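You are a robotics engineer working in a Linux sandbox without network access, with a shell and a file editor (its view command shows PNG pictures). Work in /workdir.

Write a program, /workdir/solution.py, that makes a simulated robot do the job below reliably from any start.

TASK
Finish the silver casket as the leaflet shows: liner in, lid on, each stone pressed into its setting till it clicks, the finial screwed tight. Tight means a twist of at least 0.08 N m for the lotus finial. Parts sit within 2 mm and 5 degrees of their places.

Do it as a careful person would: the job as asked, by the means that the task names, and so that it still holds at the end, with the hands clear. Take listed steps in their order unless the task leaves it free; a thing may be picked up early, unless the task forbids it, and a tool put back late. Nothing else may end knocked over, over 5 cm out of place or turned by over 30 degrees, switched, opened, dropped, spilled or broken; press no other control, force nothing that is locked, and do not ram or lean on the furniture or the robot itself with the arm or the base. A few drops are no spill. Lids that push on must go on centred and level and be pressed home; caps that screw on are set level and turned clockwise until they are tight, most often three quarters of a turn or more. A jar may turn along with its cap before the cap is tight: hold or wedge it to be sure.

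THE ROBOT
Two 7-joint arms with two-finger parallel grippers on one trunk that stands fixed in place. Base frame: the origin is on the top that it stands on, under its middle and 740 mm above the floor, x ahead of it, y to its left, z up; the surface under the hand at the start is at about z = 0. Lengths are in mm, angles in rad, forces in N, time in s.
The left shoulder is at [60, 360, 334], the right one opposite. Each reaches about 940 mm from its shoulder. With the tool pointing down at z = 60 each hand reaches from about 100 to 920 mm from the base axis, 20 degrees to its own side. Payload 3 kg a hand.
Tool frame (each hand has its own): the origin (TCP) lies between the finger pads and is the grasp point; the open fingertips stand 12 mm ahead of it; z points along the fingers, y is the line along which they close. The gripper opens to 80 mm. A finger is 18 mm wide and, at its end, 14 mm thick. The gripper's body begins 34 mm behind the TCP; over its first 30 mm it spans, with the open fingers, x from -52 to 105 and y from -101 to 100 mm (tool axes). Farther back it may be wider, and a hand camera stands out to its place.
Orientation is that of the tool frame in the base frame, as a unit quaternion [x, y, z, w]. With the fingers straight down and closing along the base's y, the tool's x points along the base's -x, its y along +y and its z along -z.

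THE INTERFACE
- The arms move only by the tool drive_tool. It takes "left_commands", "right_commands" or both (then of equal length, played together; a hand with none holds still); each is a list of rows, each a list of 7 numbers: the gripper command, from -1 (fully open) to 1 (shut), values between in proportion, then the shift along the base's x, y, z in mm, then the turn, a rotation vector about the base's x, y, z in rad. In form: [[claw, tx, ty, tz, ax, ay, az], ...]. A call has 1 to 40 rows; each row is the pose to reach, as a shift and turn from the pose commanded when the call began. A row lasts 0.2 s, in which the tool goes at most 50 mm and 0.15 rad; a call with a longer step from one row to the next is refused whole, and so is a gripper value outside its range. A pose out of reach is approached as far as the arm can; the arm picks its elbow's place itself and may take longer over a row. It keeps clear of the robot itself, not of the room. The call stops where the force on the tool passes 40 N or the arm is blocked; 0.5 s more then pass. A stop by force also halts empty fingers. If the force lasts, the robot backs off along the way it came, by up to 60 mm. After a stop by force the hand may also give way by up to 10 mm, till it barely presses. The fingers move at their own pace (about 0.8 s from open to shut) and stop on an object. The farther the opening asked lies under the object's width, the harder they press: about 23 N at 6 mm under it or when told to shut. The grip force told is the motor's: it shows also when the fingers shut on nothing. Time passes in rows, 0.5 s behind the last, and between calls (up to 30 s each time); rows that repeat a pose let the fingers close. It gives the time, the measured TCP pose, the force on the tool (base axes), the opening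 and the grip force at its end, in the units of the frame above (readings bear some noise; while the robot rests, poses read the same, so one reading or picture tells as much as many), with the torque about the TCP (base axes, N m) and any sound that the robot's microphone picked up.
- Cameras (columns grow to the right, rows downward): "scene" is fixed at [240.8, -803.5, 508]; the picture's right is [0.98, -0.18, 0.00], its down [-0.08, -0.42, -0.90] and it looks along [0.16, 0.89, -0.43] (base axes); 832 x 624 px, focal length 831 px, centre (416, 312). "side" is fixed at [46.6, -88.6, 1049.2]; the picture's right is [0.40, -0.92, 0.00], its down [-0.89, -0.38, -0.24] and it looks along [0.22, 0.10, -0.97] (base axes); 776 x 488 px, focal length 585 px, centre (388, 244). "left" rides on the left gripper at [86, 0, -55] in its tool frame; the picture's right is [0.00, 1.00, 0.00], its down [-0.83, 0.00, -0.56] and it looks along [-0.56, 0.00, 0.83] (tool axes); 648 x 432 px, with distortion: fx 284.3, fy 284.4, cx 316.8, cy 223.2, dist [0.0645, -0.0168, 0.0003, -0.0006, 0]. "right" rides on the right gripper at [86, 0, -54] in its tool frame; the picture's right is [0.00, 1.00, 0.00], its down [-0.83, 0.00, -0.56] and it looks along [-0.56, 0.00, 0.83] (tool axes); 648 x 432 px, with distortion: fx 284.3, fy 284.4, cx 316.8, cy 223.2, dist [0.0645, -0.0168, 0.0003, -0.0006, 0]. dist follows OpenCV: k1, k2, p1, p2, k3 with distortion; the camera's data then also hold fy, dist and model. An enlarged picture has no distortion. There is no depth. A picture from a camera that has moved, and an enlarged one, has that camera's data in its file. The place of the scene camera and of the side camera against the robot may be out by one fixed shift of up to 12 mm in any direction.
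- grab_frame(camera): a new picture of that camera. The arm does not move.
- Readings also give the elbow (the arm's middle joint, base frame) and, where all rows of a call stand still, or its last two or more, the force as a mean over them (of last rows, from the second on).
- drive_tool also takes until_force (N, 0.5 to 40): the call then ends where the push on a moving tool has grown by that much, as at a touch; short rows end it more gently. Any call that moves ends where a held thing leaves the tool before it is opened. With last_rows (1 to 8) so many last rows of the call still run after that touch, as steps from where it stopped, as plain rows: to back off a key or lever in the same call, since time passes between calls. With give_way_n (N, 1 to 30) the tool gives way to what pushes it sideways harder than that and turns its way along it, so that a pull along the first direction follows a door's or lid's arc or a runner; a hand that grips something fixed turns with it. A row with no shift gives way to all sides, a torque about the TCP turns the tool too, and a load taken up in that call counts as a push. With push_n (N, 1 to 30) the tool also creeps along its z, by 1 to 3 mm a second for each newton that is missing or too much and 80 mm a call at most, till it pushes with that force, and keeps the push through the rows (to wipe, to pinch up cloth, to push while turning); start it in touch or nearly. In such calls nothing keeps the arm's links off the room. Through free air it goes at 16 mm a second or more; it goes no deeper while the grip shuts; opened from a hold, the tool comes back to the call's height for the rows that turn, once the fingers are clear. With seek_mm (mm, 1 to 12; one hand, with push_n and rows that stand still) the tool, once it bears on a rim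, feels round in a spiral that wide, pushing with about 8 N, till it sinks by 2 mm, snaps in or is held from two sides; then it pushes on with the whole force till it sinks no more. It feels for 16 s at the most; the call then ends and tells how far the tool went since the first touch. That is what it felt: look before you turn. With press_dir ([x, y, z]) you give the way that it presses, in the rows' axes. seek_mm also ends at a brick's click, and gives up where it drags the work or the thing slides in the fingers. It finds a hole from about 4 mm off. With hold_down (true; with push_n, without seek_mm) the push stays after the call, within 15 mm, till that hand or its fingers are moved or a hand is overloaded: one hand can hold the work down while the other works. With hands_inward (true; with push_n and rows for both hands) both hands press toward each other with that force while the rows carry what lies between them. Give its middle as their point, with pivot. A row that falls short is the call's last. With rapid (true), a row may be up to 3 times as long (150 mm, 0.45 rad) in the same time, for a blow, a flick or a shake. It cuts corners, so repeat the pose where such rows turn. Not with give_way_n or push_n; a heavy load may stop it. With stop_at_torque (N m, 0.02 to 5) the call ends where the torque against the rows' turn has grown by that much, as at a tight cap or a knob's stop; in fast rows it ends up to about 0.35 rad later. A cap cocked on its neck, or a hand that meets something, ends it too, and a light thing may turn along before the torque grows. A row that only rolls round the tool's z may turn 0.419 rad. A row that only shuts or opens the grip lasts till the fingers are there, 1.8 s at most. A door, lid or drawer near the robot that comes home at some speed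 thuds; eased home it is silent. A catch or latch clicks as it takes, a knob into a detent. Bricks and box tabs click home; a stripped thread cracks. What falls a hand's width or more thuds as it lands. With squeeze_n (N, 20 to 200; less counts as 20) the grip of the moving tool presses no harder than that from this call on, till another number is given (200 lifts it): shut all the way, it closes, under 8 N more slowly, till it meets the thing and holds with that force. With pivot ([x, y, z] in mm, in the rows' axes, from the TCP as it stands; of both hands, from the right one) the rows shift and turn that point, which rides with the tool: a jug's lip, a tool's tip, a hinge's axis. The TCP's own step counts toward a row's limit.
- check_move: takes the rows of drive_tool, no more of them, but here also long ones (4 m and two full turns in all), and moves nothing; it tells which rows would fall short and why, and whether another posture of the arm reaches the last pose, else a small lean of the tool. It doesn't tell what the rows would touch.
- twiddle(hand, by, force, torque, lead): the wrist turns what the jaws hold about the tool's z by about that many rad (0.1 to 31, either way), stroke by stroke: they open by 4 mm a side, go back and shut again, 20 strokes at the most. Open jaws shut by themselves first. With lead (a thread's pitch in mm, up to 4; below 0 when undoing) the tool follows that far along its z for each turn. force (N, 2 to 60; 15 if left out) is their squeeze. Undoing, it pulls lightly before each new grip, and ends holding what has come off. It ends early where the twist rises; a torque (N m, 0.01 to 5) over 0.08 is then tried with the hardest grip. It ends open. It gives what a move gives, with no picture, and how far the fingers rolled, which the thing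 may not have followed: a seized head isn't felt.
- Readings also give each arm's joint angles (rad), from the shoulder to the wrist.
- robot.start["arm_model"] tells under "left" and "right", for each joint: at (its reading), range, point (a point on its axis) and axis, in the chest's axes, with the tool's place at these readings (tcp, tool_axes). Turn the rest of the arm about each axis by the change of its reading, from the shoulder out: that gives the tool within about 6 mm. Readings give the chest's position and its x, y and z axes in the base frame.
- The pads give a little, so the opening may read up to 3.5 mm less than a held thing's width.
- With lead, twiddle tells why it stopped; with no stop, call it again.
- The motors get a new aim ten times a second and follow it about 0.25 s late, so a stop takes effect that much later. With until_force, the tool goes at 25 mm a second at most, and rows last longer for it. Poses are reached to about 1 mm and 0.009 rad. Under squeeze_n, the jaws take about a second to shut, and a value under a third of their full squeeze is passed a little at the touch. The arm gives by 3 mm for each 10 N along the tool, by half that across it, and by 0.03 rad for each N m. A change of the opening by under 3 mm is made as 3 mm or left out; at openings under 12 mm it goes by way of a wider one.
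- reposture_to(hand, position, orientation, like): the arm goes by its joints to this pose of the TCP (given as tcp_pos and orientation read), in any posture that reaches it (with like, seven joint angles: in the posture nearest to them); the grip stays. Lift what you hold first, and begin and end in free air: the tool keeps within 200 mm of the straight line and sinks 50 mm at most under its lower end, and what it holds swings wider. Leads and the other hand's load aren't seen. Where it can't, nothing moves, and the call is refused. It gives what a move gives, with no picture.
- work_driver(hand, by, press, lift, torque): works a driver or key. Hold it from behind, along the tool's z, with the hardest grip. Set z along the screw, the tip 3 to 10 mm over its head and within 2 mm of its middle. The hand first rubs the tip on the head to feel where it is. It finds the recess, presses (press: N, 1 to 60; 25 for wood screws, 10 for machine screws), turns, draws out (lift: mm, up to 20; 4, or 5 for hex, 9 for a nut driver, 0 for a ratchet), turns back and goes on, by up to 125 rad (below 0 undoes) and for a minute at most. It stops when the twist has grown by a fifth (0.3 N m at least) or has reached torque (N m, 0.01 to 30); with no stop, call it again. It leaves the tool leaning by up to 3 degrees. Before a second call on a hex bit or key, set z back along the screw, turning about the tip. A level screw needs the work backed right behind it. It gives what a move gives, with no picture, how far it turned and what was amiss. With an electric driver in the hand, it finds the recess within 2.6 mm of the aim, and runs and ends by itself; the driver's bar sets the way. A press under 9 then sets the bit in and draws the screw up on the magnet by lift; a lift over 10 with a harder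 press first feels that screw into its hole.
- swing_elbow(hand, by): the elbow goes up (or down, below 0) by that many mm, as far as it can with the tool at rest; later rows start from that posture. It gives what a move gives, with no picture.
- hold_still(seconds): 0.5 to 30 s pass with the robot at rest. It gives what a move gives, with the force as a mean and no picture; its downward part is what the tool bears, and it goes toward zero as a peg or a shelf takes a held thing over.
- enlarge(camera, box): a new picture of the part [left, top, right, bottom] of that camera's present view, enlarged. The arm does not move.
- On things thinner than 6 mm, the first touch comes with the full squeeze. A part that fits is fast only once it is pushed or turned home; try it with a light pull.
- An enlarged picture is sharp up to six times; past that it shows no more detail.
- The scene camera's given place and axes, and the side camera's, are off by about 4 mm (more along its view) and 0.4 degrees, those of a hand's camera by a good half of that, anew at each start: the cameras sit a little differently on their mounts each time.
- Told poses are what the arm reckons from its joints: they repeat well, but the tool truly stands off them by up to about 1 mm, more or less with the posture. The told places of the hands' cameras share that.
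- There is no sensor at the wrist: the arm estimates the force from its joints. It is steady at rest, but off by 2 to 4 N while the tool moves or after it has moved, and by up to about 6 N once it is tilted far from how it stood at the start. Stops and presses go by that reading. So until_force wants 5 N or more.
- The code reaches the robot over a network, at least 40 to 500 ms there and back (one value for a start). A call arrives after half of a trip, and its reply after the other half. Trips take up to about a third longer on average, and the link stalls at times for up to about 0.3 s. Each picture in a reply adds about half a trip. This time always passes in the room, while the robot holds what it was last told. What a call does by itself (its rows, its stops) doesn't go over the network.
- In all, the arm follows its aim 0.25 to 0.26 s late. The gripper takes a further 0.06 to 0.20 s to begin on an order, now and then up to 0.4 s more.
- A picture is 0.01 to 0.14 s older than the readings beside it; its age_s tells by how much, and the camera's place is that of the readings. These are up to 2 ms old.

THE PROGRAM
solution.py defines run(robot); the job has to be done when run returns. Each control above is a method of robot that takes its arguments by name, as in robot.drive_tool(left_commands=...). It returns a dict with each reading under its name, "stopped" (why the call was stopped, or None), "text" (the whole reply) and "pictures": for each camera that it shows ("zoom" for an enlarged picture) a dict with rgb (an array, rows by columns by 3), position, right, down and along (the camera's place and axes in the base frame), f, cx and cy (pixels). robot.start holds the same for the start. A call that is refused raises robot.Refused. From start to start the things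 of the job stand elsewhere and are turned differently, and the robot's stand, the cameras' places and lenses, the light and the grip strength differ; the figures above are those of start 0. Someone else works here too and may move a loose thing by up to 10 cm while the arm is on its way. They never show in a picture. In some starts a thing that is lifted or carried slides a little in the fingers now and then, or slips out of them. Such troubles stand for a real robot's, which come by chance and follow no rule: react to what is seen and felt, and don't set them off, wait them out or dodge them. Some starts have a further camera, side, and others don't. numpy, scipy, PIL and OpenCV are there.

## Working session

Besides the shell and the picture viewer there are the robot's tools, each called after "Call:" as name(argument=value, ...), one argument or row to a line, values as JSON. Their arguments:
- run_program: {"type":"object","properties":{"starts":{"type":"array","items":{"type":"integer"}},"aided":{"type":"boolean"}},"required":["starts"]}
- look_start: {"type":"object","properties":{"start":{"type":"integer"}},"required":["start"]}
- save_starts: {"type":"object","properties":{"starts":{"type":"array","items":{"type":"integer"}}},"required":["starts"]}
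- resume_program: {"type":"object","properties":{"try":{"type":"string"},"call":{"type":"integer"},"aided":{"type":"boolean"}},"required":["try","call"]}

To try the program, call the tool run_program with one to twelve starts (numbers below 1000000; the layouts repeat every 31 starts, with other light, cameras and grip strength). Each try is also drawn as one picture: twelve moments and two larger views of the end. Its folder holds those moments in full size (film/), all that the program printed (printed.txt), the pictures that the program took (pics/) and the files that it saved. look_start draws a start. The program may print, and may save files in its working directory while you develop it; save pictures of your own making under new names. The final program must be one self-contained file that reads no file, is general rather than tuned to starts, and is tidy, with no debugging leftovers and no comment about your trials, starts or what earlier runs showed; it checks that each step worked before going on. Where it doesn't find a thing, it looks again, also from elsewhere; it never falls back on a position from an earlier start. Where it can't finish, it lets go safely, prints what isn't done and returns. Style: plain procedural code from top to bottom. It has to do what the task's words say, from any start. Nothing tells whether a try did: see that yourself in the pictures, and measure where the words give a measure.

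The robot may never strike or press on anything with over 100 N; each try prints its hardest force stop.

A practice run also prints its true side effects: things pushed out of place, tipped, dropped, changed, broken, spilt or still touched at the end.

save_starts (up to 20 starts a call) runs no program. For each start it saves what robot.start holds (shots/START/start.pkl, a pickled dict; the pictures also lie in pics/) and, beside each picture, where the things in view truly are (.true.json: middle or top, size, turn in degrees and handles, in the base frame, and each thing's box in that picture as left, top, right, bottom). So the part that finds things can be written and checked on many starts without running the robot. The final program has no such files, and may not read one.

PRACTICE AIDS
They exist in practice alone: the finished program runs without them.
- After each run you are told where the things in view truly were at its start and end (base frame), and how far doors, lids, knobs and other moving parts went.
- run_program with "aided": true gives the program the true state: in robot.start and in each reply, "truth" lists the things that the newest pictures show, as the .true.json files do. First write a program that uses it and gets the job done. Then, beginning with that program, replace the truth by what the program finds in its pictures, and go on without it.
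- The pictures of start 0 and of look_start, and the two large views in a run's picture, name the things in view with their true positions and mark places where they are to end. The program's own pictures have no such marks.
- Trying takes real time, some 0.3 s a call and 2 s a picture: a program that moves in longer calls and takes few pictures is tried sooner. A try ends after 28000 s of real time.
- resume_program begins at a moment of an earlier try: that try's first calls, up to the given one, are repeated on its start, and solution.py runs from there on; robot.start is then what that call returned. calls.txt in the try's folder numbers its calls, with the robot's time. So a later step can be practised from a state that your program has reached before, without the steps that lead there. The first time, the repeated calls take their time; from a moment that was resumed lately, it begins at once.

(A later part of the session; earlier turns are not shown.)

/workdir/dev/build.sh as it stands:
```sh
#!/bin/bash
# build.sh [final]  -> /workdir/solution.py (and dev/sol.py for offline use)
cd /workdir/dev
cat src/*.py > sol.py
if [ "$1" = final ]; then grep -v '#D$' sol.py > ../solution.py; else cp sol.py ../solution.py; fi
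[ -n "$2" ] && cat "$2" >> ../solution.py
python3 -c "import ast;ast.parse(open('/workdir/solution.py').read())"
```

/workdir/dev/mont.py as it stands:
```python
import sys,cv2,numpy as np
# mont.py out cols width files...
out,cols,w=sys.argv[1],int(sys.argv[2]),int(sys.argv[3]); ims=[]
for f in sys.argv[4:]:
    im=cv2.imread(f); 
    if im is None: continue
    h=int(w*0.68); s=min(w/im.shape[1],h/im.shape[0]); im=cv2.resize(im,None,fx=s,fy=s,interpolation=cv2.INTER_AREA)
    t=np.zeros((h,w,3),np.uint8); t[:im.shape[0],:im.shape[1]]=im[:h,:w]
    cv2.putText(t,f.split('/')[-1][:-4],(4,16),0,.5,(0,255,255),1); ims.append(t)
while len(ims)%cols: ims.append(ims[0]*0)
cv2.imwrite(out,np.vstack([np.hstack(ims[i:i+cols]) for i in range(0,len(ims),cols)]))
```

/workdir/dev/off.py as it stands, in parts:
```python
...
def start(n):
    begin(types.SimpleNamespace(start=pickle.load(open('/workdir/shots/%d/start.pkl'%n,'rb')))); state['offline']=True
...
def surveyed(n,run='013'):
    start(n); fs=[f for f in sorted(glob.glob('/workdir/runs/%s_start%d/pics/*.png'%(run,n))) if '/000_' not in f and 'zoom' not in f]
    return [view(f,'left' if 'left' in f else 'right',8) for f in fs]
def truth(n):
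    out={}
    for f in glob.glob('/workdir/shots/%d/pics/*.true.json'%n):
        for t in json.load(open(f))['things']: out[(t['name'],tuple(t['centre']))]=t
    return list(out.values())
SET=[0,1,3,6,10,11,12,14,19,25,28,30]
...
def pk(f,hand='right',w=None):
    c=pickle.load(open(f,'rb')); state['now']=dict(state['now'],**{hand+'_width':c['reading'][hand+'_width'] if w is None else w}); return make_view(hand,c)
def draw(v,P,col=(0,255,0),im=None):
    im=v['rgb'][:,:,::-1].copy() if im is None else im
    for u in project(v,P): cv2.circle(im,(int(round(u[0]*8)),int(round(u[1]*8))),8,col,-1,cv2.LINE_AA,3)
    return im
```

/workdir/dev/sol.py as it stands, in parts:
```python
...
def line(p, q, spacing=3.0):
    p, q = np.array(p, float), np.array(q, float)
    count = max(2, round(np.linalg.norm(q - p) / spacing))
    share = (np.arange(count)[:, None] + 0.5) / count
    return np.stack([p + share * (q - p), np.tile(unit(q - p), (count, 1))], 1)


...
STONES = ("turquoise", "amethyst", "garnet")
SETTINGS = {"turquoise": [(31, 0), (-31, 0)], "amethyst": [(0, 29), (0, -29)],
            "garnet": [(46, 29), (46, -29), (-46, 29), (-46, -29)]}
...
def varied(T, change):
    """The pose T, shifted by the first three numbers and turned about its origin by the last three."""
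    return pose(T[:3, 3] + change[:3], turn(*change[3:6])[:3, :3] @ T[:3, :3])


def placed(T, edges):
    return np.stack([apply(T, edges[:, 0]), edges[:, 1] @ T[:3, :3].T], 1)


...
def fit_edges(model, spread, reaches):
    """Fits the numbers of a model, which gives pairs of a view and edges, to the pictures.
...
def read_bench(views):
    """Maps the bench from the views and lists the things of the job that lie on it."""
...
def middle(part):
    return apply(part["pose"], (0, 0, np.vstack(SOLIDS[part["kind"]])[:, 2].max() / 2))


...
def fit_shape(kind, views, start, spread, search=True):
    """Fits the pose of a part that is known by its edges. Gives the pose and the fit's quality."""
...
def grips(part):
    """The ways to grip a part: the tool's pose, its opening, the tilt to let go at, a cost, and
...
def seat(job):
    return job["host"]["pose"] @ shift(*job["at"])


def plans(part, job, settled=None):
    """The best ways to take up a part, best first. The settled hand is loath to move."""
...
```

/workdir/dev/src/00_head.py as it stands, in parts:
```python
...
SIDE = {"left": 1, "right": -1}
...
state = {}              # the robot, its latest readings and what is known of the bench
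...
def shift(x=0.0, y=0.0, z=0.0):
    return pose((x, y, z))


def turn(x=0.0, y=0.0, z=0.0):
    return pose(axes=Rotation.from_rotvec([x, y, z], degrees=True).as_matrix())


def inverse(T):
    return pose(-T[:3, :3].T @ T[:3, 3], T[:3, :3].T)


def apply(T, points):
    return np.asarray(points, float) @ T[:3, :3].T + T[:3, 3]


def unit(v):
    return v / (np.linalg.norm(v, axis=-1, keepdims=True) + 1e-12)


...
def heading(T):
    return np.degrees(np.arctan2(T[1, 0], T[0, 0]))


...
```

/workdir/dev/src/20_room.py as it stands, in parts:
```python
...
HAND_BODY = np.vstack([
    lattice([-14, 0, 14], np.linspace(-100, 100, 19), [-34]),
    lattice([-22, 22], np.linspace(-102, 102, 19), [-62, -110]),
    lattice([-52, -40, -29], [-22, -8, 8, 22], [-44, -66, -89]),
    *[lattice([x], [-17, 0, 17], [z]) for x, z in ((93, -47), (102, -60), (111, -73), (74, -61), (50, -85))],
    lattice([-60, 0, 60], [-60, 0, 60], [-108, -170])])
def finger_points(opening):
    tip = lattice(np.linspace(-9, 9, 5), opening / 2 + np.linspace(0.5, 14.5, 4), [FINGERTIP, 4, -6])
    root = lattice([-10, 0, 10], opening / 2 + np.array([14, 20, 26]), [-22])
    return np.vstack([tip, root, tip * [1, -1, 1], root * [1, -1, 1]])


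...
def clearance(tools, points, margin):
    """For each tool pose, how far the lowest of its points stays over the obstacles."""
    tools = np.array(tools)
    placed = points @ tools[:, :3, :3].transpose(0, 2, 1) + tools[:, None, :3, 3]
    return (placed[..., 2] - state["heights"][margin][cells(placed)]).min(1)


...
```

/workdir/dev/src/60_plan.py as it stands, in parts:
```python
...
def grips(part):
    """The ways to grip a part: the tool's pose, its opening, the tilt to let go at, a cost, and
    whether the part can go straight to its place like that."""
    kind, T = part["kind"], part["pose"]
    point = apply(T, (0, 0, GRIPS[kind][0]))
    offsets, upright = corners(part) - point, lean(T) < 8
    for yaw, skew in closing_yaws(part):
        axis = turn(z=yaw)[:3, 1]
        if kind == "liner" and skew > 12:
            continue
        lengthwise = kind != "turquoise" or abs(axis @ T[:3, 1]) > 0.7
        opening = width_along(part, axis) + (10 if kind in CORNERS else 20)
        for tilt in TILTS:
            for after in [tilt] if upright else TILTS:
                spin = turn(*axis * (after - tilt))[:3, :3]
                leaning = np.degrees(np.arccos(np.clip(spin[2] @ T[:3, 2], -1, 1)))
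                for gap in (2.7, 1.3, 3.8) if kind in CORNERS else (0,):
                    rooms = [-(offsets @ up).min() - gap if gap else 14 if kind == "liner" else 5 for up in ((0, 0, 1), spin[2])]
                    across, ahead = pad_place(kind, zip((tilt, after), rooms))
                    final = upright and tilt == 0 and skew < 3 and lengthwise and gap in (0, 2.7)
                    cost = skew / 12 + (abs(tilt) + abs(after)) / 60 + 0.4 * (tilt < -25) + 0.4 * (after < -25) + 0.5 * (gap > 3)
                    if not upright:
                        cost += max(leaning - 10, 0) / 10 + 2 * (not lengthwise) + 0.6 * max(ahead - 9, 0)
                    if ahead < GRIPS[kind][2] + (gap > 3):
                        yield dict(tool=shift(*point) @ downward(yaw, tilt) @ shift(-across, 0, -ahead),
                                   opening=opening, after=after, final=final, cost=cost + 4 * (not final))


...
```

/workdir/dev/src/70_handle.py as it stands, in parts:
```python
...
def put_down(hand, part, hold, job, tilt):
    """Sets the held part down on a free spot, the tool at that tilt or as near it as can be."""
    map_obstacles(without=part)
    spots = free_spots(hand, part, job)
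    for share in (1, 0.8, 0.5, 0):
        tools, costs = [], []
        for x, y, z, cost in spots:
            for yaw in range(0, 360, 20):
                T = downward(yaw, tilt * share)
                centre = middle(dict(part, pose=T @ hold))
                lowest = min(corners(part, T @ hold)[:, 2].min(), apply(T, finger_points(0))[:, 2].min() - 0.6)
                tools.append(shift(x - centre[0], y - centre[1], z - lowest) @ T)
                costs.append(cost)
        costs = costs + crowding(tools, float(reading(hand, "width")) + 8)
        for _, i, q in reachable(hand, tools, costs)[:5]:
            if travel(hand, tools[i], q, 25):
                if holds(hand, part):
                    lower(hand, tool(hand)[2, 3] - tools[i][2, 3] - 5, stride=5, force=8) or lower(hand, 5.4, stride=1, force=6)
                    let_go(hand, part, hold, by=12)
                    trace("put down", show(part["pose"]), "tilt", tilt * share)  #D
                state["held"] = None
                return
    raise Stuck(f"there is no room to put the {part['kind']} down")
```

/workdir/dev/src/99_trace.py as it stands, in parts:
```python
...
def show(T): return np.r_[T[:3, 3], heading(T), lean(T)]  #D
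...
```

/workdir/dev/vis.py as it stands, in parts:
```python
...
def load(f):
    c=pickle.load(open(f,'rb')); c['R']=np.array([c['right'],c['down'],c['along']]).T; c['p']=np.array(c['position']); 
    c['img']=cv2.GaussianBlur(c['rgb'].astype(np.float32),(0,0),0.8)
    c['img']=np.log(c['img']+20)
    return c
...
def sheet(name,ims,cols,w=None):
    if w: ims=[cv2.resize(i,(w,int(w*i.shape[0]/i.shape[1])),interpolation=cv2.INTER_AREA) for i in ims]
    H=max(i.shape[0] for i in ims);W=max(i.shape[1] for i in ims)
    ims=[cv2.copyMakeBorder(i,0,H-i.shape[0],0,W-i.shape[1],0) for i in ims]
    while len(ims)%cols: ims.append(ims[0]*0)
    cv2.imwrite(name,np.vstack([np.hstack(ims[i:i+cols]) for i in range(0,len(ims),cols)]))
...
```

```bash
cd /workdir/dev; cat >> off.py <<'E'
def scene(n):
    f='/tmp/scene%d.pkl'%n; start(n)
    if not os.path.exists(f):
        vs=surveyed(n); found=read_bench(vs); T=truth(n)
        for p in found:
            if sum(o['kind']==p['kind'] for o in state['parts'])<len(SETTINGS.get(p['kind'],'1')): state['parts'].append(p)
        for p in state['parts']:
            t=min(T,key=lambda t:np.hypot(*(t['centre']-middle(p))[:2]))
            if p['kind'] in STONES and p['kind'] in t['name']: p['pose']=shift(*t['centre'])@turn(z=t['yaw'])@turn(y=t['tilt'])@shift(z=-5)
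        pickle.dump((state['parts'],state['ground'],state['floor']),open(f,'wb'))
    state['parts'],state['ground'],state['floor']=pickle.load(open(f,'rb'))
    by=lambda k:[p for p in state['parts'] if p['kind']==k]; casket=by('casket')[0]; lid=by('lid')[0]
    return [dict(kind='liner',host=casket,at=(0,0,16),proud=0,p=by('liner')[0]),dict(kind='lid',host=casket,at=(0,0,46),proud=0,p=lid)]+[dict(kind=k,host=lid,at=(*a,10),proud=1.5,p=p) for k in STONES for a,p in zip(SETTINGS[k],by(k))]+[dict(kind='finial',host=lid,at=(0,0,24),proud=4,p=by('finial')[0])]
E
cat > t_plan.py <<'E'
from off import *
import sys
for n in [int(a) for a in sys.argv[1:]] or SET:
    out=[]; jobs=scene(n); t0=time.time()
    for j in jobs:
        P=plans(j['p'],j); o=P[0] if P else None
        out.append(j['kind'][:3]+(':NONE' if not o else ':%s%.1f%s'%(o['hand'][0],o['cost'],'' if o['final'] else '(%d>%d)'%(round(np.degrees(np.arcsin(o['tool'][2,0]))*-1),o['after']))))
        if not o or o['cost']>15:
            G=list(grips(j['p'])); tl=[g['tool'] for g in G]; b=clearance(tl,HAND_BODY,8); f=np.array([clearance([g['tool']],finger_points(g['opening']),2)[0] for g in G])
            print('   ',j['kind'],show(j['p']['pose']),'casket',jobs[0]['host']['pose'][:2,3],len(G),'body ok',(b>3).sum(),'fing ok',(f>.3).sum(),'both',((b>3)&(f>.3)).sum(),'best body',b[f>.3].max() if (f>.3).any() else None)
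        j['p']['pose']=seat(j)
    print(n,'%.0fs'%(time.time()-t0),' '.join(out))
E
python3 t_plan.py 0 10 11 14 30
```

```text
    turquoise [ 334.88 -255.67    9.99  111.    176.  ] casket [266.  12.] 7198 body ok 4161 fing ok 1731 both 1192 best body 48.65707084406941
0 6s lin:r0.5 lid:r0.5 tur:l17.4(0>47) tur:l0.4 ame:l7.0(-30>30) ame:l2.0 gar:r0.6 gar:l4.9(-10>10) gar:l1.7 gar:r1.9 fin:l8.5(0>47)
    amethyst [103.  28.   0. -57.   0.] casket [214.  60.] 288 body ok 0 fing ok 170 both 0 best body -21.062832951794732
10 4s lin:r0.4 lid:r0.2 tur:l8.8(-20>20) tur:l2.1 ame:NONE ame:r0.8 gar:r5.0(-10>10) gar:l1.5 gar:l1.9 gar:r4.7(-10>10) fin:r7.8(-30>-33)
11 4s lin:r0.4 lid:r0.1 tur:r7.4(27>-27) tur:l1.9 ame:l5.7(-40>40) ame:r6.2(0>0) gar:r1.5 gar:r0.6 gar:r0.6 gar:l0.7 fin:r6.8(20>47)
    finial [270.  -34.   10.3 180.   90. ] casket [262.  60.] 7200 body ok 814 fing ok 650 both 191 best body 26.961901769246424
14 5s lin:r0.4 lid:r0.1 tur:r4.6(-10>10) tur:r5.7(0>0) ame:r0.7 ame:l6.5(0>0) gar:l1.6 gar:r1.5 gar:l0.8 gar:l0.3 fin:l20.8(-40>0)
    turquoise [92. 14.  1. 86.  0.] casket [216.  10.] 288 body ok 0 fing ok 66 both 0 best body -12.9045011767181
30 4s lin:r0.2 lid:r0.6 tur:NONE tur:l5.6(10>-10) ame:l1.3 ame:l0.8 gar:l1.4 gar:r0.6 gar:l1.7 gar:l1.9 fin:l8.8(0>47)
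```

```bash
cd /workdir/dev; python3 - <<'E'
s=open('src/60_plan.py').read()
s=s.replace('''                for gap in (2.7, 1.3, 3.8)''','''                if kind == "finial" and leaning > 17 and after != tilt:
                    continue
                for gap in (2.7, 1.3, 3.8)''')
open('src/60_plan.py','w').write(s)
s=open('src/70_handle.py').read()
s=s.replace('''                costs.append(cost)
''','''                outward = unit(np.array([x - 60, y - 360 * SIDE[hand]]))
                costs.append(cost + 4 * abs((T @ hold)[:2, 2] @ outward + 0.3))     # a lying part's top to the side
''')
open('src/70_handle.py','w').write(s)
E
./build.sh
```

```text
(no output)
```

Call:
run_program(
  starts=[1,3],
  aided=true,
)

```text
start 1: the program ran to its end; ended at 338 s after 248 calls; force stops 0; side effects: none; picture: runs/014_start1/film.png
truly, at the start (base frame, mm): velvet liner middle [119.0, 74.0, 14.0], turned -109.0 degrees; casket lid middle [261.0, 318.0, 16.0], turned 21.0 degrees; oval turquoise middle [225.0, 191.0, 6.0], turned 123.0 degrees; oval turquoise middle [403.0, -29.0, 6.0], turned 19.0 degrees; square amethyst middle [360.0, -12.0, 5.0], turned -127.0 degrees; square amethyst middle [202.0, -249.0, 5.0], turned 152.0 degrees; round garnet middle [171.0, -158.0, 5.0], turned -102.0 degrees; round garnet middle [100.0, -200.0, 5.0], turned -137.0 degrees; round garnet middle [145.0, -34.0, 5.0], turned -135.0 degrees; round garnet middle [275.0, 160.0, 5.0], turned -81.0 degrees; lotus finial middle [122.0, -83.0, 11.0], turned -52.0 degrees; leaflet middle [587.0, 121.0, 133.0], turned -86.0 degrees; teal-stone link middle [353.0, -342.0, 25.0], turned -90.0 degrees; silver casket middle [263.0, 60.0,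 32.0], turned -90.0 degrees; sorting board middle [283.0, -125.0, 4.0], turned -90.0 degrees; teal-stone link middle [293.0, -342.0, 25.0], turned -90.0 degrees
truly, at the end (base frame, mm): velvet liner middle [263.0, 61.0, 30.0], turned 90.0 degrees; casket lid middle [261.0, 318.0, 16.0], turned 21.0 degrees; oval turquoise middle [225.0, 191.0, 6.0], turned 123.0 degrees; oval turquoise middle [403.0, -29.0, 6.0], turned 19.0 degrees; square amethyst middle [360.0, -12.0, 5.0], turned -127.0 degrees; square amethyst middle [202.0, -249.0, 5.0], turned 152.0 degrees; round garnet middle [171.0, -158.0, 5.0], turned -102.0 degrees; round garnet middle [100.0, -200.0, 5.0], turned -137.0 degrees; round garnet middle [145.0, -34.0, 5.0], turned -135.0 degrees; round garnet middle [275.0, 160.0, 5.0], turned -81.0 degrees; lotus finial middle [122.0, -83.0, 11.0], turned -52.0 degrees; file tray middle [130.0, 690.0, 7.0], turned -90.0 degrees; hand file middle [309.0, 584.0, 8.0], turned 8.0 degrees
Not done: no loose liner is to be seen

start 3: the program ran to its end; ended at 373 s after 298 calls; force stops 0; side effects: none; picture: runs/014_start3/film.png
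truly, at the start (base frame, mm): velvet liner middle [270.0, 268.0, 14.0], turned -26.0 degrees; casket lid middle [311.0, 413.0, 16.0], turned 83.0 degrees; oval turquoise middle [250.0, -210.0, 6.0], turned -156.0 degrees; oval turquoise middle [309.0, 73.0, 6.0], turned -86.0 degrees; square amethyst middle [352.0, 89.0, 5.0], turned 28.0 degrees; square amethyst middle [60.0, 117.0, 5.0], turned -94.0 degrees; round garnet middle [384.0, 22.0, 5.0], turned 119.0 degrees; round garnet middle [214.0, -202.0, 5.0], turned 44.0 degrees; round garnet middle [80.0, 220.0, 5.0], turned 176.0 degrees; round garnet middle [14.0, -153.0, 5.0], turned -42.0 degrees; lotus finial middle [359.0, -98.0, 11.0], turned 168.0 degrees; leaflet middle [547.0, 113.0, 133.0], turned -81.0 degrees; leaflet middle [514.0, -460.0, 133.0], turned -90.0 degrees; teal-stone link middle [303.0, -292.0, 25.0], turned -90.0 degrees; sorting board middle [233.0, -75.0, 4.0], turned -90.0 degrees
truly, at the end (base frame, mm): velvet liner middle [212.0, 110.0, 51.0], turned -90.0 degrees; casket lid middle [311.0, 413.0, 16.0], turned 83.0 degrees; oval turquoise middle [250.0, -210.0, 6.0], turned -156.0 degrees; oval turquoise middle [309.0, 73.0, 6.0], turned -86.0 degrees; square amethyst middle [352.0, 89.0, 5.0], turned 28.0 degrees; square amethyst middle [60.0, 117.0, 5.0], turned -94.0 degrees; round garnet middle [384.0, 22.0, 5.0], turned 119.0 degrees; round garnet middle [214.0, -202.0, 5.0], turned 44.0 degrees; round garnet middle [80.0, 220.0, 5.0], turned 176.0 degrees; round garnet middle [14.0, -153.0, 5.0], turned -42.0 degrees; lotus finial middle [359.0, -98.0, 11.0], turned 168.0 degrees; hand file middle [259.0, 634.0, 8.0], turned 8.0 degrees; file tray middle [80.0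, 740.0, 7.0], turned -90.0 degrees; leaflet middle [544.0, 780.0, 133.0], turned -90.0 degrees
Not done: no loose liner is to be seen
```

```bash
cd /workdir; cut -c1-260 runs/014_start1/trace.txt | head -40; echo; cut -c1-260 runs/014_start3/trace.txt | head -40
```

```text
[10] calibrated [0.8, 0.78] [ 84.56   0.29 -52.4 ] [ 85.5   -0.7  -55.02]
[16] calibrated [0.89, 0.85] [ 86.83  -1.23 -51.57] [ 85.6    0.81 -54.  ]
[54] survey [('cas', 0.67, 264, 60), ('lin', 0.67, 122, 74), ('boa', 0.8, 284, -124), ('lid', 0.54, 260, 318), ('tur', 0.68, 404, -26), ('tur', 0.63, 222, 192), ('gar', 0.55, 172, -156), ('gar', 0.55, 146, -32), ('fin', 0.54, 123, -81), ('gar', 0.53, 102, -198
[54] plans liner [('l', 5.9, False, 20, 20), ('r', 5.9, False, 20, 20), ('l', 5.9, False, 30, 30)]
[61] shape liner [118.68  75.42  -1.77  71.25   0.7 ] [0.62]
[61]    truth err liner [-0.42  1.29 -1.77] yaw 0.25 tilt 0
[61] plans liner [('l', 6.0, False, 20, 20), ('l', 6.8, False, 30, 30), ('l', 7.7, False, 10, 10)]
[69] gripped liner width 5.9 off [ 0.03  0.11 -0.37]
[80] put down [376.25 215.7    0.63  90.04   0.84] tilt 20
[80] plans liner [('r', 0.8, True, 0, 0), ('l', 1.0, True, 0, 0), ('r', 1.1, True, 0, 0)]
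[89] shape liner [377.87 215.4   -1.08  89.94   0.39] [0.59, 0.61]
[89]    truth err liner [-0.22  0.37 -1.08] yaw -0.06 tilt 0
[89] plans liner [('r', 0.1, True, 0, 0), ('r', 1.4, True, 0, 0), ('l', 3.7, True, 0, 0)]
[94] gripped liner width 5.9 off [-0.02 -0.16 -0.72]
[102] shape liner [265.2   61.72 122.25 -90.27   1.24] [0.71]
[102] in hand liner moved (tool axes) [ 1.27 -0.11 -0.8 ] [ 0.2  -0.82 -0.4 ] 0.71 True
[103] shape casket [262.61  63.42  -0.12  89.97   0.15] [0.64]
[103]    truth err casket [-0.33  3.38 -6.12] yaw -0.03 tilt 0
[107] box down liner [ 0.29 -0.35 33.43] [-0.8 -1.6  2.2]
[112] shape liner [274.3   62.51  27.05 -89.39   7.48] [0.38, 0.37, 0.32, 0.41]
[112] seated? liner [11.65 -0.89 11.17] 7.48
[112] plans liner []
[158] survey [('cas', 0.67, 263, 63), ('boa', 0.81, 284, -124), ('lid', 0.25, 270, -714), ('tur', 0.53, 290, -434), ('gar', 0.52, 102, -198), ('ame', 0.51, 202, -248), ('gar', 0.51, 172, -158), ('tur', 0.46, 216, -474), ('gar', 0.4, 316, -476), ('fin', 0.37, 2
[199] survey [('cas', 0.67, 263, 63), ('boa', 0.33, 240, 576), ('lid', 0.54, 260, 318), ('tur', 0.64, 222, 192), ('gar', 0.49, 274, 160), ('fin', 0.41, 323, 681), ('gar', 0.23, 284, 578), ('gar', 0.22, 214, 568), ('gar', 0.18, 272, 576), ('ame', 0.18, 316, 586
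[248] survey [('cas', 0.67, 263, 63), ('boa', 0.81, 284, -124), ('lid', 0.25, 270, -714), ('gar', 0.54, 102, -198), ('gar', 0.53, 172, -158), ('tur', 0.51, 290, -434), ('ame', 0.51, 204, -246), ('tur', 0.45, 216, -474), ('gar', 0.39, 316, -476), ('fin', 0.38, 

[10] calibrated [0.9, 0.9] [ 86.48   1.04 -51.59] [ 84.89  -0.06 -54.69]
[16] calibrated [0.76, 0.75] [ 83.94   1.34 -55.13] [ 86.12   0.94 -54.06]
[54] survey [('cas', 0.69, 214, 110), ('lin', 0.67, 270, 268), ('boa', 0.8, 232, -76), ('lid', 0.54, 312, 414), ('gar', 0.61, 82, 220), ('tur', 0.59, 314, 76), ('ame', 0.58, 62, 118), ('gar', 0.58, 384, 22), ('tur', 0.58, 252, -210), ('fin', 0.57, 357, -98), (
[54] plans liner [('r', 0.7, True, 0, 0), ('r', 0.8, True, 0, 0), ('l', 2.4, True, 0, 0)]
[57] swing refused right [270. 268. 150.] [ 1.25  0.56  0.    1.76 -0.    0.82  0.15] it found no way there; nothing moved
[57] swing refused right [270. 268. 200.] [ 1.25  0.48  0.    1.74 -0.    0.91  0.15] it found no way there; nothing moved
[57] swing refused right [270. 268. 270.] [ 1.25  0.4   0.    1.68 -0.    1.06  0.15] it found no way there; nothing moved
[57] swing refused right [270. 268. 360.] [ 1.25  0.34  0.    1.54 -0.    1.26  0.15] it found no way there; nothing moved
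[63] shape liner [268.78 268.95  -0.65 154.09   0.33] [0.57, 0.51, 0.54, 0.58]
[63]    truth err liner [-1.23  0.87 -0.65] yaw 0.09 tilt 0
[63] plans liner [('r', 0.5, True, 0, 0), ('r', 1.4, True, 0, 0), ('l', 5.4, True, 0, 0)]
[71] gripped liner width 6.1 off [-0.06 -0.53 -0.45]
[79] shape liner [211.84 111.76 120.57  90.13   0.99] [0.47, 0.54]
[79] in hand liner moved (tool axes) [-1.04  0.1   0.57] [-0.15  1.27  0.02] 0.54 True
[80] shape casket [212.05 113.15   0.05  89.9    0.57] [0.43, 0.34, 0.6, 0.39]
[80]    truth err casket [-0.98  3.41 -5.95] yaw -0.1 tilt 0
[83] box down liner [ 0.34  0.54 33.12] [ 1.6 -0.7  1.9]
[88] shape liner [225.08 105.04  46.9   89.95   0.  ] [0.5, 0.44, 0.32, 0.38]
[88] seated? liner [13.05 -8.27 30.85] 0.0
[88] plans liner [('r', 0.1, True, 0, 0), ('r', 0.1, True, 0, 0), ('l', 3.7, True, 0, 0)]
[95] shape liner [225.57 109.56  44.97  89.77   1.37] [0.39, 0.35, 0.43, 0.36]
[95]    truth err liner [12.21 -3.4  11.97] yaw -1.23 tilt 20
[95] plans liner [('r', 0.1, True, 0, 0), ('r', 1.1, True, 0, 0), ('r', 5.2, False, 10, -10)]
[99] gripped liner width 6.7 off [-0.01 -0.23  0.13]
[107] shape liner [210.34 120.59 118.41  91.02   0.77] [0.35, 0.3]
[107] in hand liner moved (tool axes) [-1.08 -5.36  3.23] [1.47 1.05 1.18] 0.35 False
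[114] put down [326.13 260.16  14.37 -90.46   1.42] tilt 0
[114] plans liner [('r', 0.1, True, 0, 0), ('r', 0.4, True, 0, 0), ('l', 3.1, True, 0, 0)]
[121] shape liner [338.57 259.69  -0.93 -90.21   0.28] [0.44, 0.5, 0.43, 0.67]
[121]    truth err liner [-1.31 -0.25 -0.93] yaw -0.21 tilt 0
[121] plans liner [('r', 0.1, True, 0, 0), ('r', 1.3, True, 0, 0), ('l', 4.6, True, 0, 0)]
[126] shape liner [338.87 259.78  -0.76 -90.16   0.  ] [0.58, 0.62]
[126]    truth err liner [-1.08 -0.2  -0.76] yaw -0.16 tilt 0
[126] plans liner [('r', 0.1, True, 0, 0), ('r', 1.3, True, 0, 0), ('l', 4.6, True, 0, 0)]
[134] gripped liner width 6.1 off [ 0.25 -0.21 -0.54]
[142] shape liner [211.11 115.64 120.66  89.92   0.02] [0.51, 0.51]
[142] in hand liner moved (tool axes) [-0.51 -0.09  0.8 ] [0.14 0.33 0.01] 0.51 True
[143] shape casket [211.74 111.6   -0.11  89.99   0.62] [0.71]
[143]    truth err casket [-1.17  0.86 -6.11] yaw -0.01 tilt 0
[150] box down liner [-0.13 -0.02 31.45] [ 0.  -0.6  1.5]
```

```bash
cd /workdir/dev; ls ../runs/014_start1/pics | grep zoom.png | tr '\n' ' '; python3 mont.py ../v/m.png 3 648 ../runs/014_start1/pics/{061,089,102,103,112}_zoom.png ../runs/014_start3/pics/080_zoom.png
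```

```text
008_zoom.png 011_zoom.png 015_zoom.png 018_zoom.png 072_zoom.png 107_zoom.png 122_zoom.png 123_zoom.png 134_zoom.png [ WARN:0@0.010] global loadsave.cpp:275 findDecoder imread_('../runs/014_start1/pics/061_zoom.png'): can't open/read file: check file path/integrity
[ WARN:0@0.010] global loadsave.cpp:275 findDecoder imread_('../runs/014_start1/pics/089_zoom.png'): can't open/read file: check file path/integrity
[ WARN:0@0.010] global loadsave.cpp:275 findDecoder imread_('../runs/014_start1/pics/102_zoom.png'): can't open/read file: check file path/integrity
[ WARN:0@0.010] global loadsave.cpp:275 findDecoder imread_('../runs/014_start1/pics/103_zoom.png'): can't open/read file: check file path/integrity
[ WARN:0@0.010] global loadsave.cpp:275 findDecoder imread_('../runs/014_start1/pics/112_zoom.png'): can't open/read file: check file path/integrity
[ WARN:0@0.010] global loadsave.cpp:275 findDecoder imread_('../runs/014_start3/pics/080_zoom.png'): can't open/read file: check file path/integrity
Traceback (most recent call last):
  File "/workdir/dev/mont.py", line 11, in <module>
    cv2.imwrite(out,np.vstack([np.hstack(ims[i:i+cols]) for i in range(0,len(ims),cols)]))
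                    ~~~~~~~~~^^^^^^^^^^^^^^^^^^^^^^^^^^^^^^^^^^^^^^^^^^^^^^^^^^^^^^^^^^^^
ValueError: need at least one array to concatenate
```

View /workdir/v/m.png

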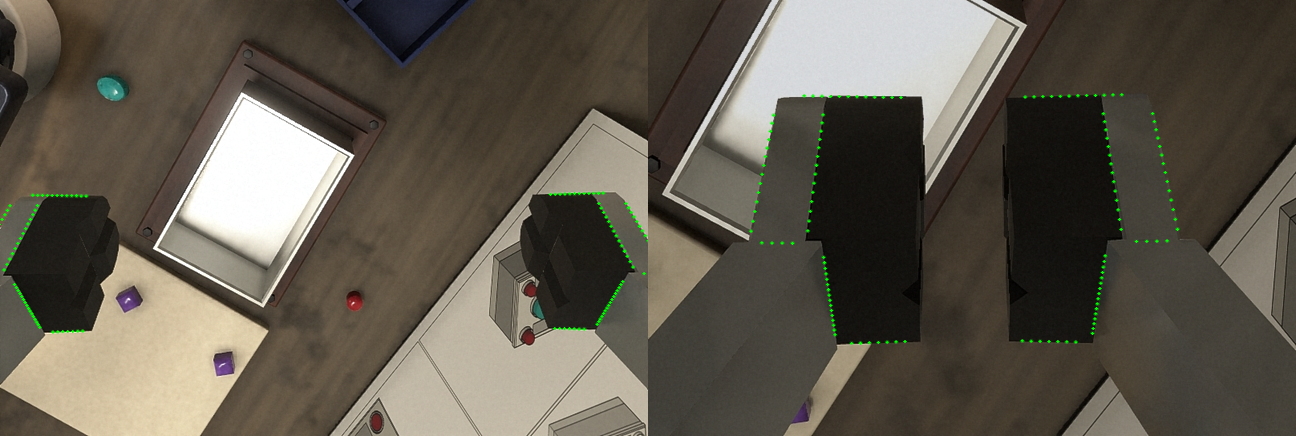

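```bash
cd /workdir/dev; sed -n '1,12p' ../runs/014_start1/calls.txt | cut -c1-110; ls ../runs/014_start3/pics | grep zoom.png | tr '\n' ' '; python3 mont.py ../v/m.png 3 648 ../runs/014_start1/pics/{072,107,122,123,134}_zoom.png $(ls ../runs/014_start3/pics/*zoom.png | sed -n 7p)
```

```text
1 1.3 s drive_tool
2 2.3 s drive_tool
3 3.5 s drive_tool
4 4.5 s drive_tool
5 5.3 s drive_tool
6 6.3 s hold_still
7 6.4 s enlarge
8 7.9 s drive_tool
9 8.9 s hold_still
10 9.1 s enlarge
11 10.6 s drive_tool
12 11.7 s hold_still
008_zoom.png 011_zoom.png 015_zoom.png 018_zoom.png 078_zoom.png 098_zoom.png 099_zoom.png 108_zoom.png 116_zoom.png 130_zoom.png 146_zoom.png 151_zoom.png 169_zoom.png 170_zoom.png 184_zoom.png 
```

View /workdir/v/m.png

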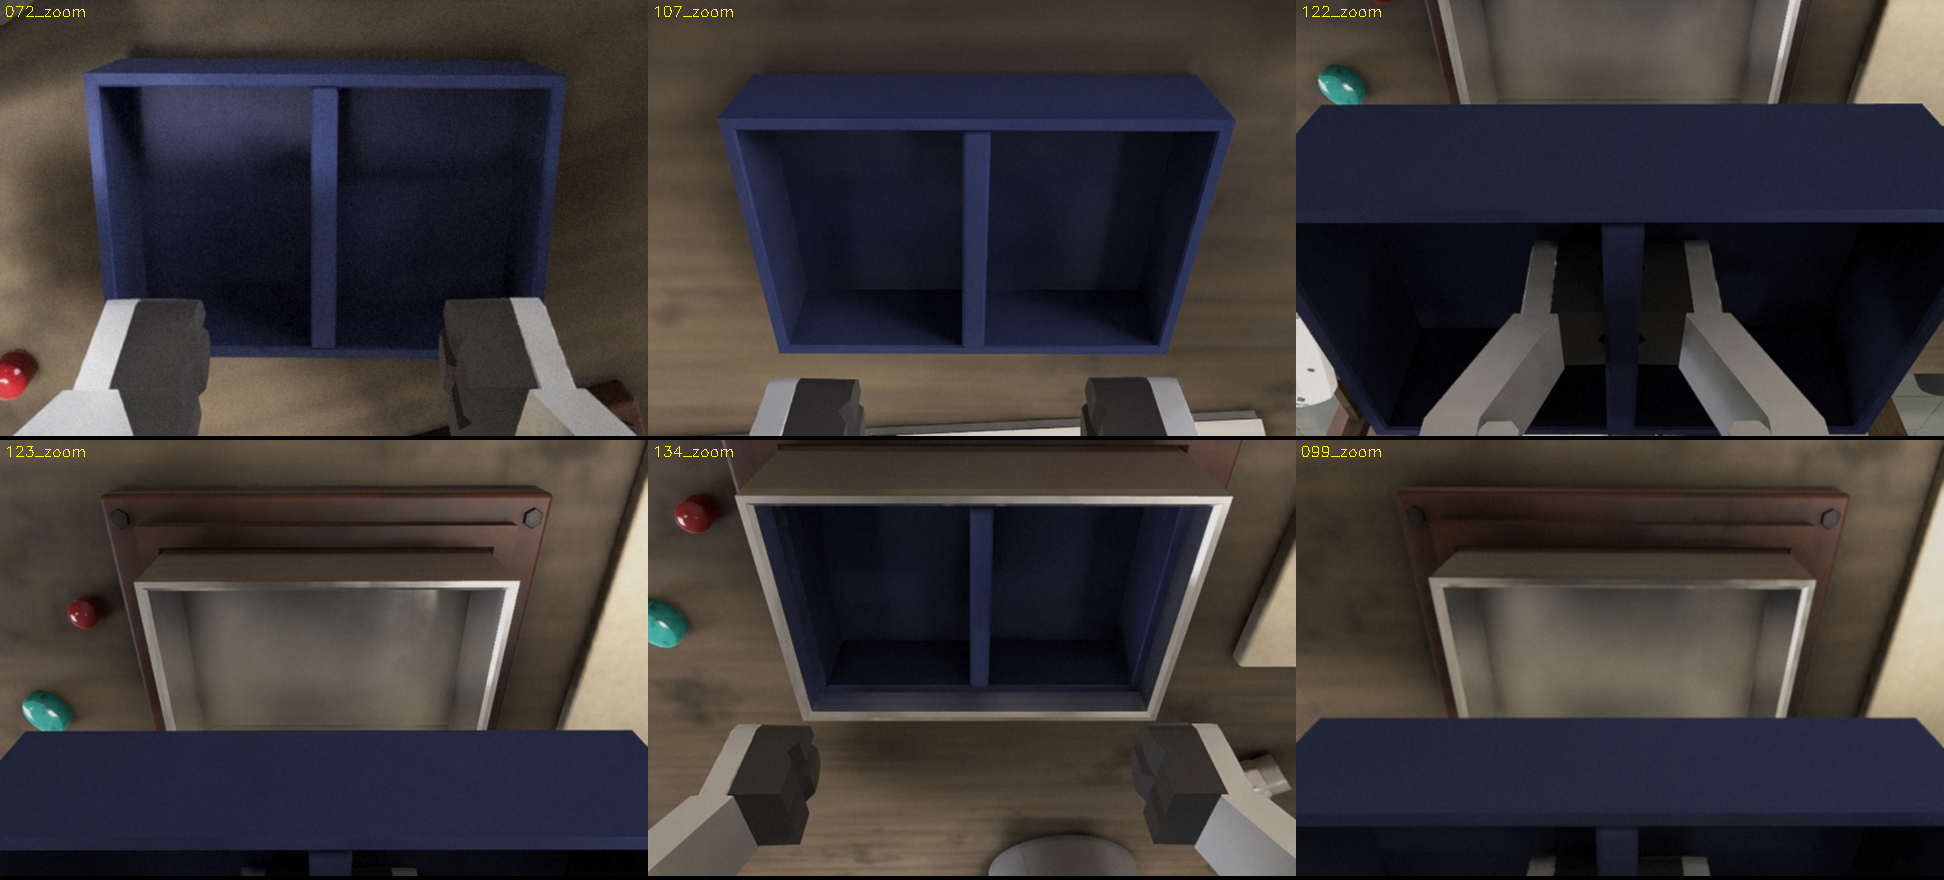

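```bash
cd /workdir/dev; cat > t1.py <<'E'
from off import *
start(1); M=state['told mount']['right']; state['mount']['right']=M@K4T
D='../runs/004_start1/'; ims=[]
def load(n): return [pk(f) for f in sorted(glob.glob(D+n+'_*.pkl')) if 'w.' not in f]
def facing(v,T,E,out):
    c=apply(inverse(T),v['camera'][:3,3]); n=np.cross(E[:,1],[0,0,1]); k=((c-E[:,0])*n).sum(1)>8
    return E[k]
def multi(name,vs,T0,shape,p0,sp,reaches):
    def model(x): return [(v,placed(varied(T0,np.r_[x[:2]+x[3+2*i:5+2*i],0,0,0,x[2]]),shape(v,p0+x[3+2*len(vs):]))) for i,v in enumerate(vs)]
    x,q=fit_edges(model,[2,2,1]+[.15]*2*len(vs)+sp,reaches); p=p0+x[3+2*len(vs):]; print(name,x[:3],p,q)
    for v,e in model(x)[:3]: ims.append(draw(v,e[:,0]))
def rect(a,b,z,c=(0,0),n=14):
    C=np.array([[a,b,z],[-a,b,z],[-a,-b,z],[a,-b,z]],float)+[*c,0]
    return np.vstack([line(p,q,np.linalg.norm(q-p)/n) for p,q in zip(C,np.roll(C,-1,0))])
vs=load('liner'); T0,q=fit_shape('liner',vs,shift(119,74,-.8)@turn(z=-109),[2,2,.3,.1,.1,1]); T0=shift(*T0[:2,3])@turn(z=heading(T0))
keep={id(v):((apply(inverse(T0),v['camera'][:3,3])-rect(54,36,0)[:,0])*np.cross(rect(54,36,0)[:,1],[0,0,1])).sum(1)>8 for v in vs}
multi('liner',vs,T0,lambda v,p:np.vstack([rect(p[0],p[1],p[2]),rect(p[3],p[4],p[2]),line((p[5],-30,p[6]),(p[5],30,p[6])),line((-p[5],-30,p[6]),(-p[5],30,p[6])),rect(p[0],p[1],p[7])[keep[id(v)]]]),np.array([54,36,27,51,33,3,27,0.]),[1]*8,[1,.7,.4])
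vs=load('lid'); T0,q=fit_shape('lid',vs,shift(261,318.7,0)@turn(z=21),[1,1,.3,.1,.1,1]); print(show(T0),q); T0=shift(*T0[:2,3])@turn(z=heading(T0))
multi('lid',vs,T0,lambda v,p:np.vstack([rect(p[0],p[1],p[2],n=24)]+[rect(p[3],p[4],p[5],(sx*p[6],sy*p[7]),8) for sx in (1,-1) for sy in (1,-1)]),np.array([59,41,8.95,12.5,7,10,23.5,29]),[1]*8,[.6,.4])
sheet('../v/m.png',ims,3)
E
python3 t1.py
```

```text
liner [ 0.01  0.04 -0.03] [54.07 36.14 26.51 50.85 33.01  3.   27.07  1.98] 0.6537997587454765
[260.85 318.77  -0.41  20.86   0.22] 0.648854961832061
lid [0.05 0.07 0.  ] [58.93 41.03  8.48 12.4   6.93  9.64 23.41 28.89] 0.7871064467766117
```

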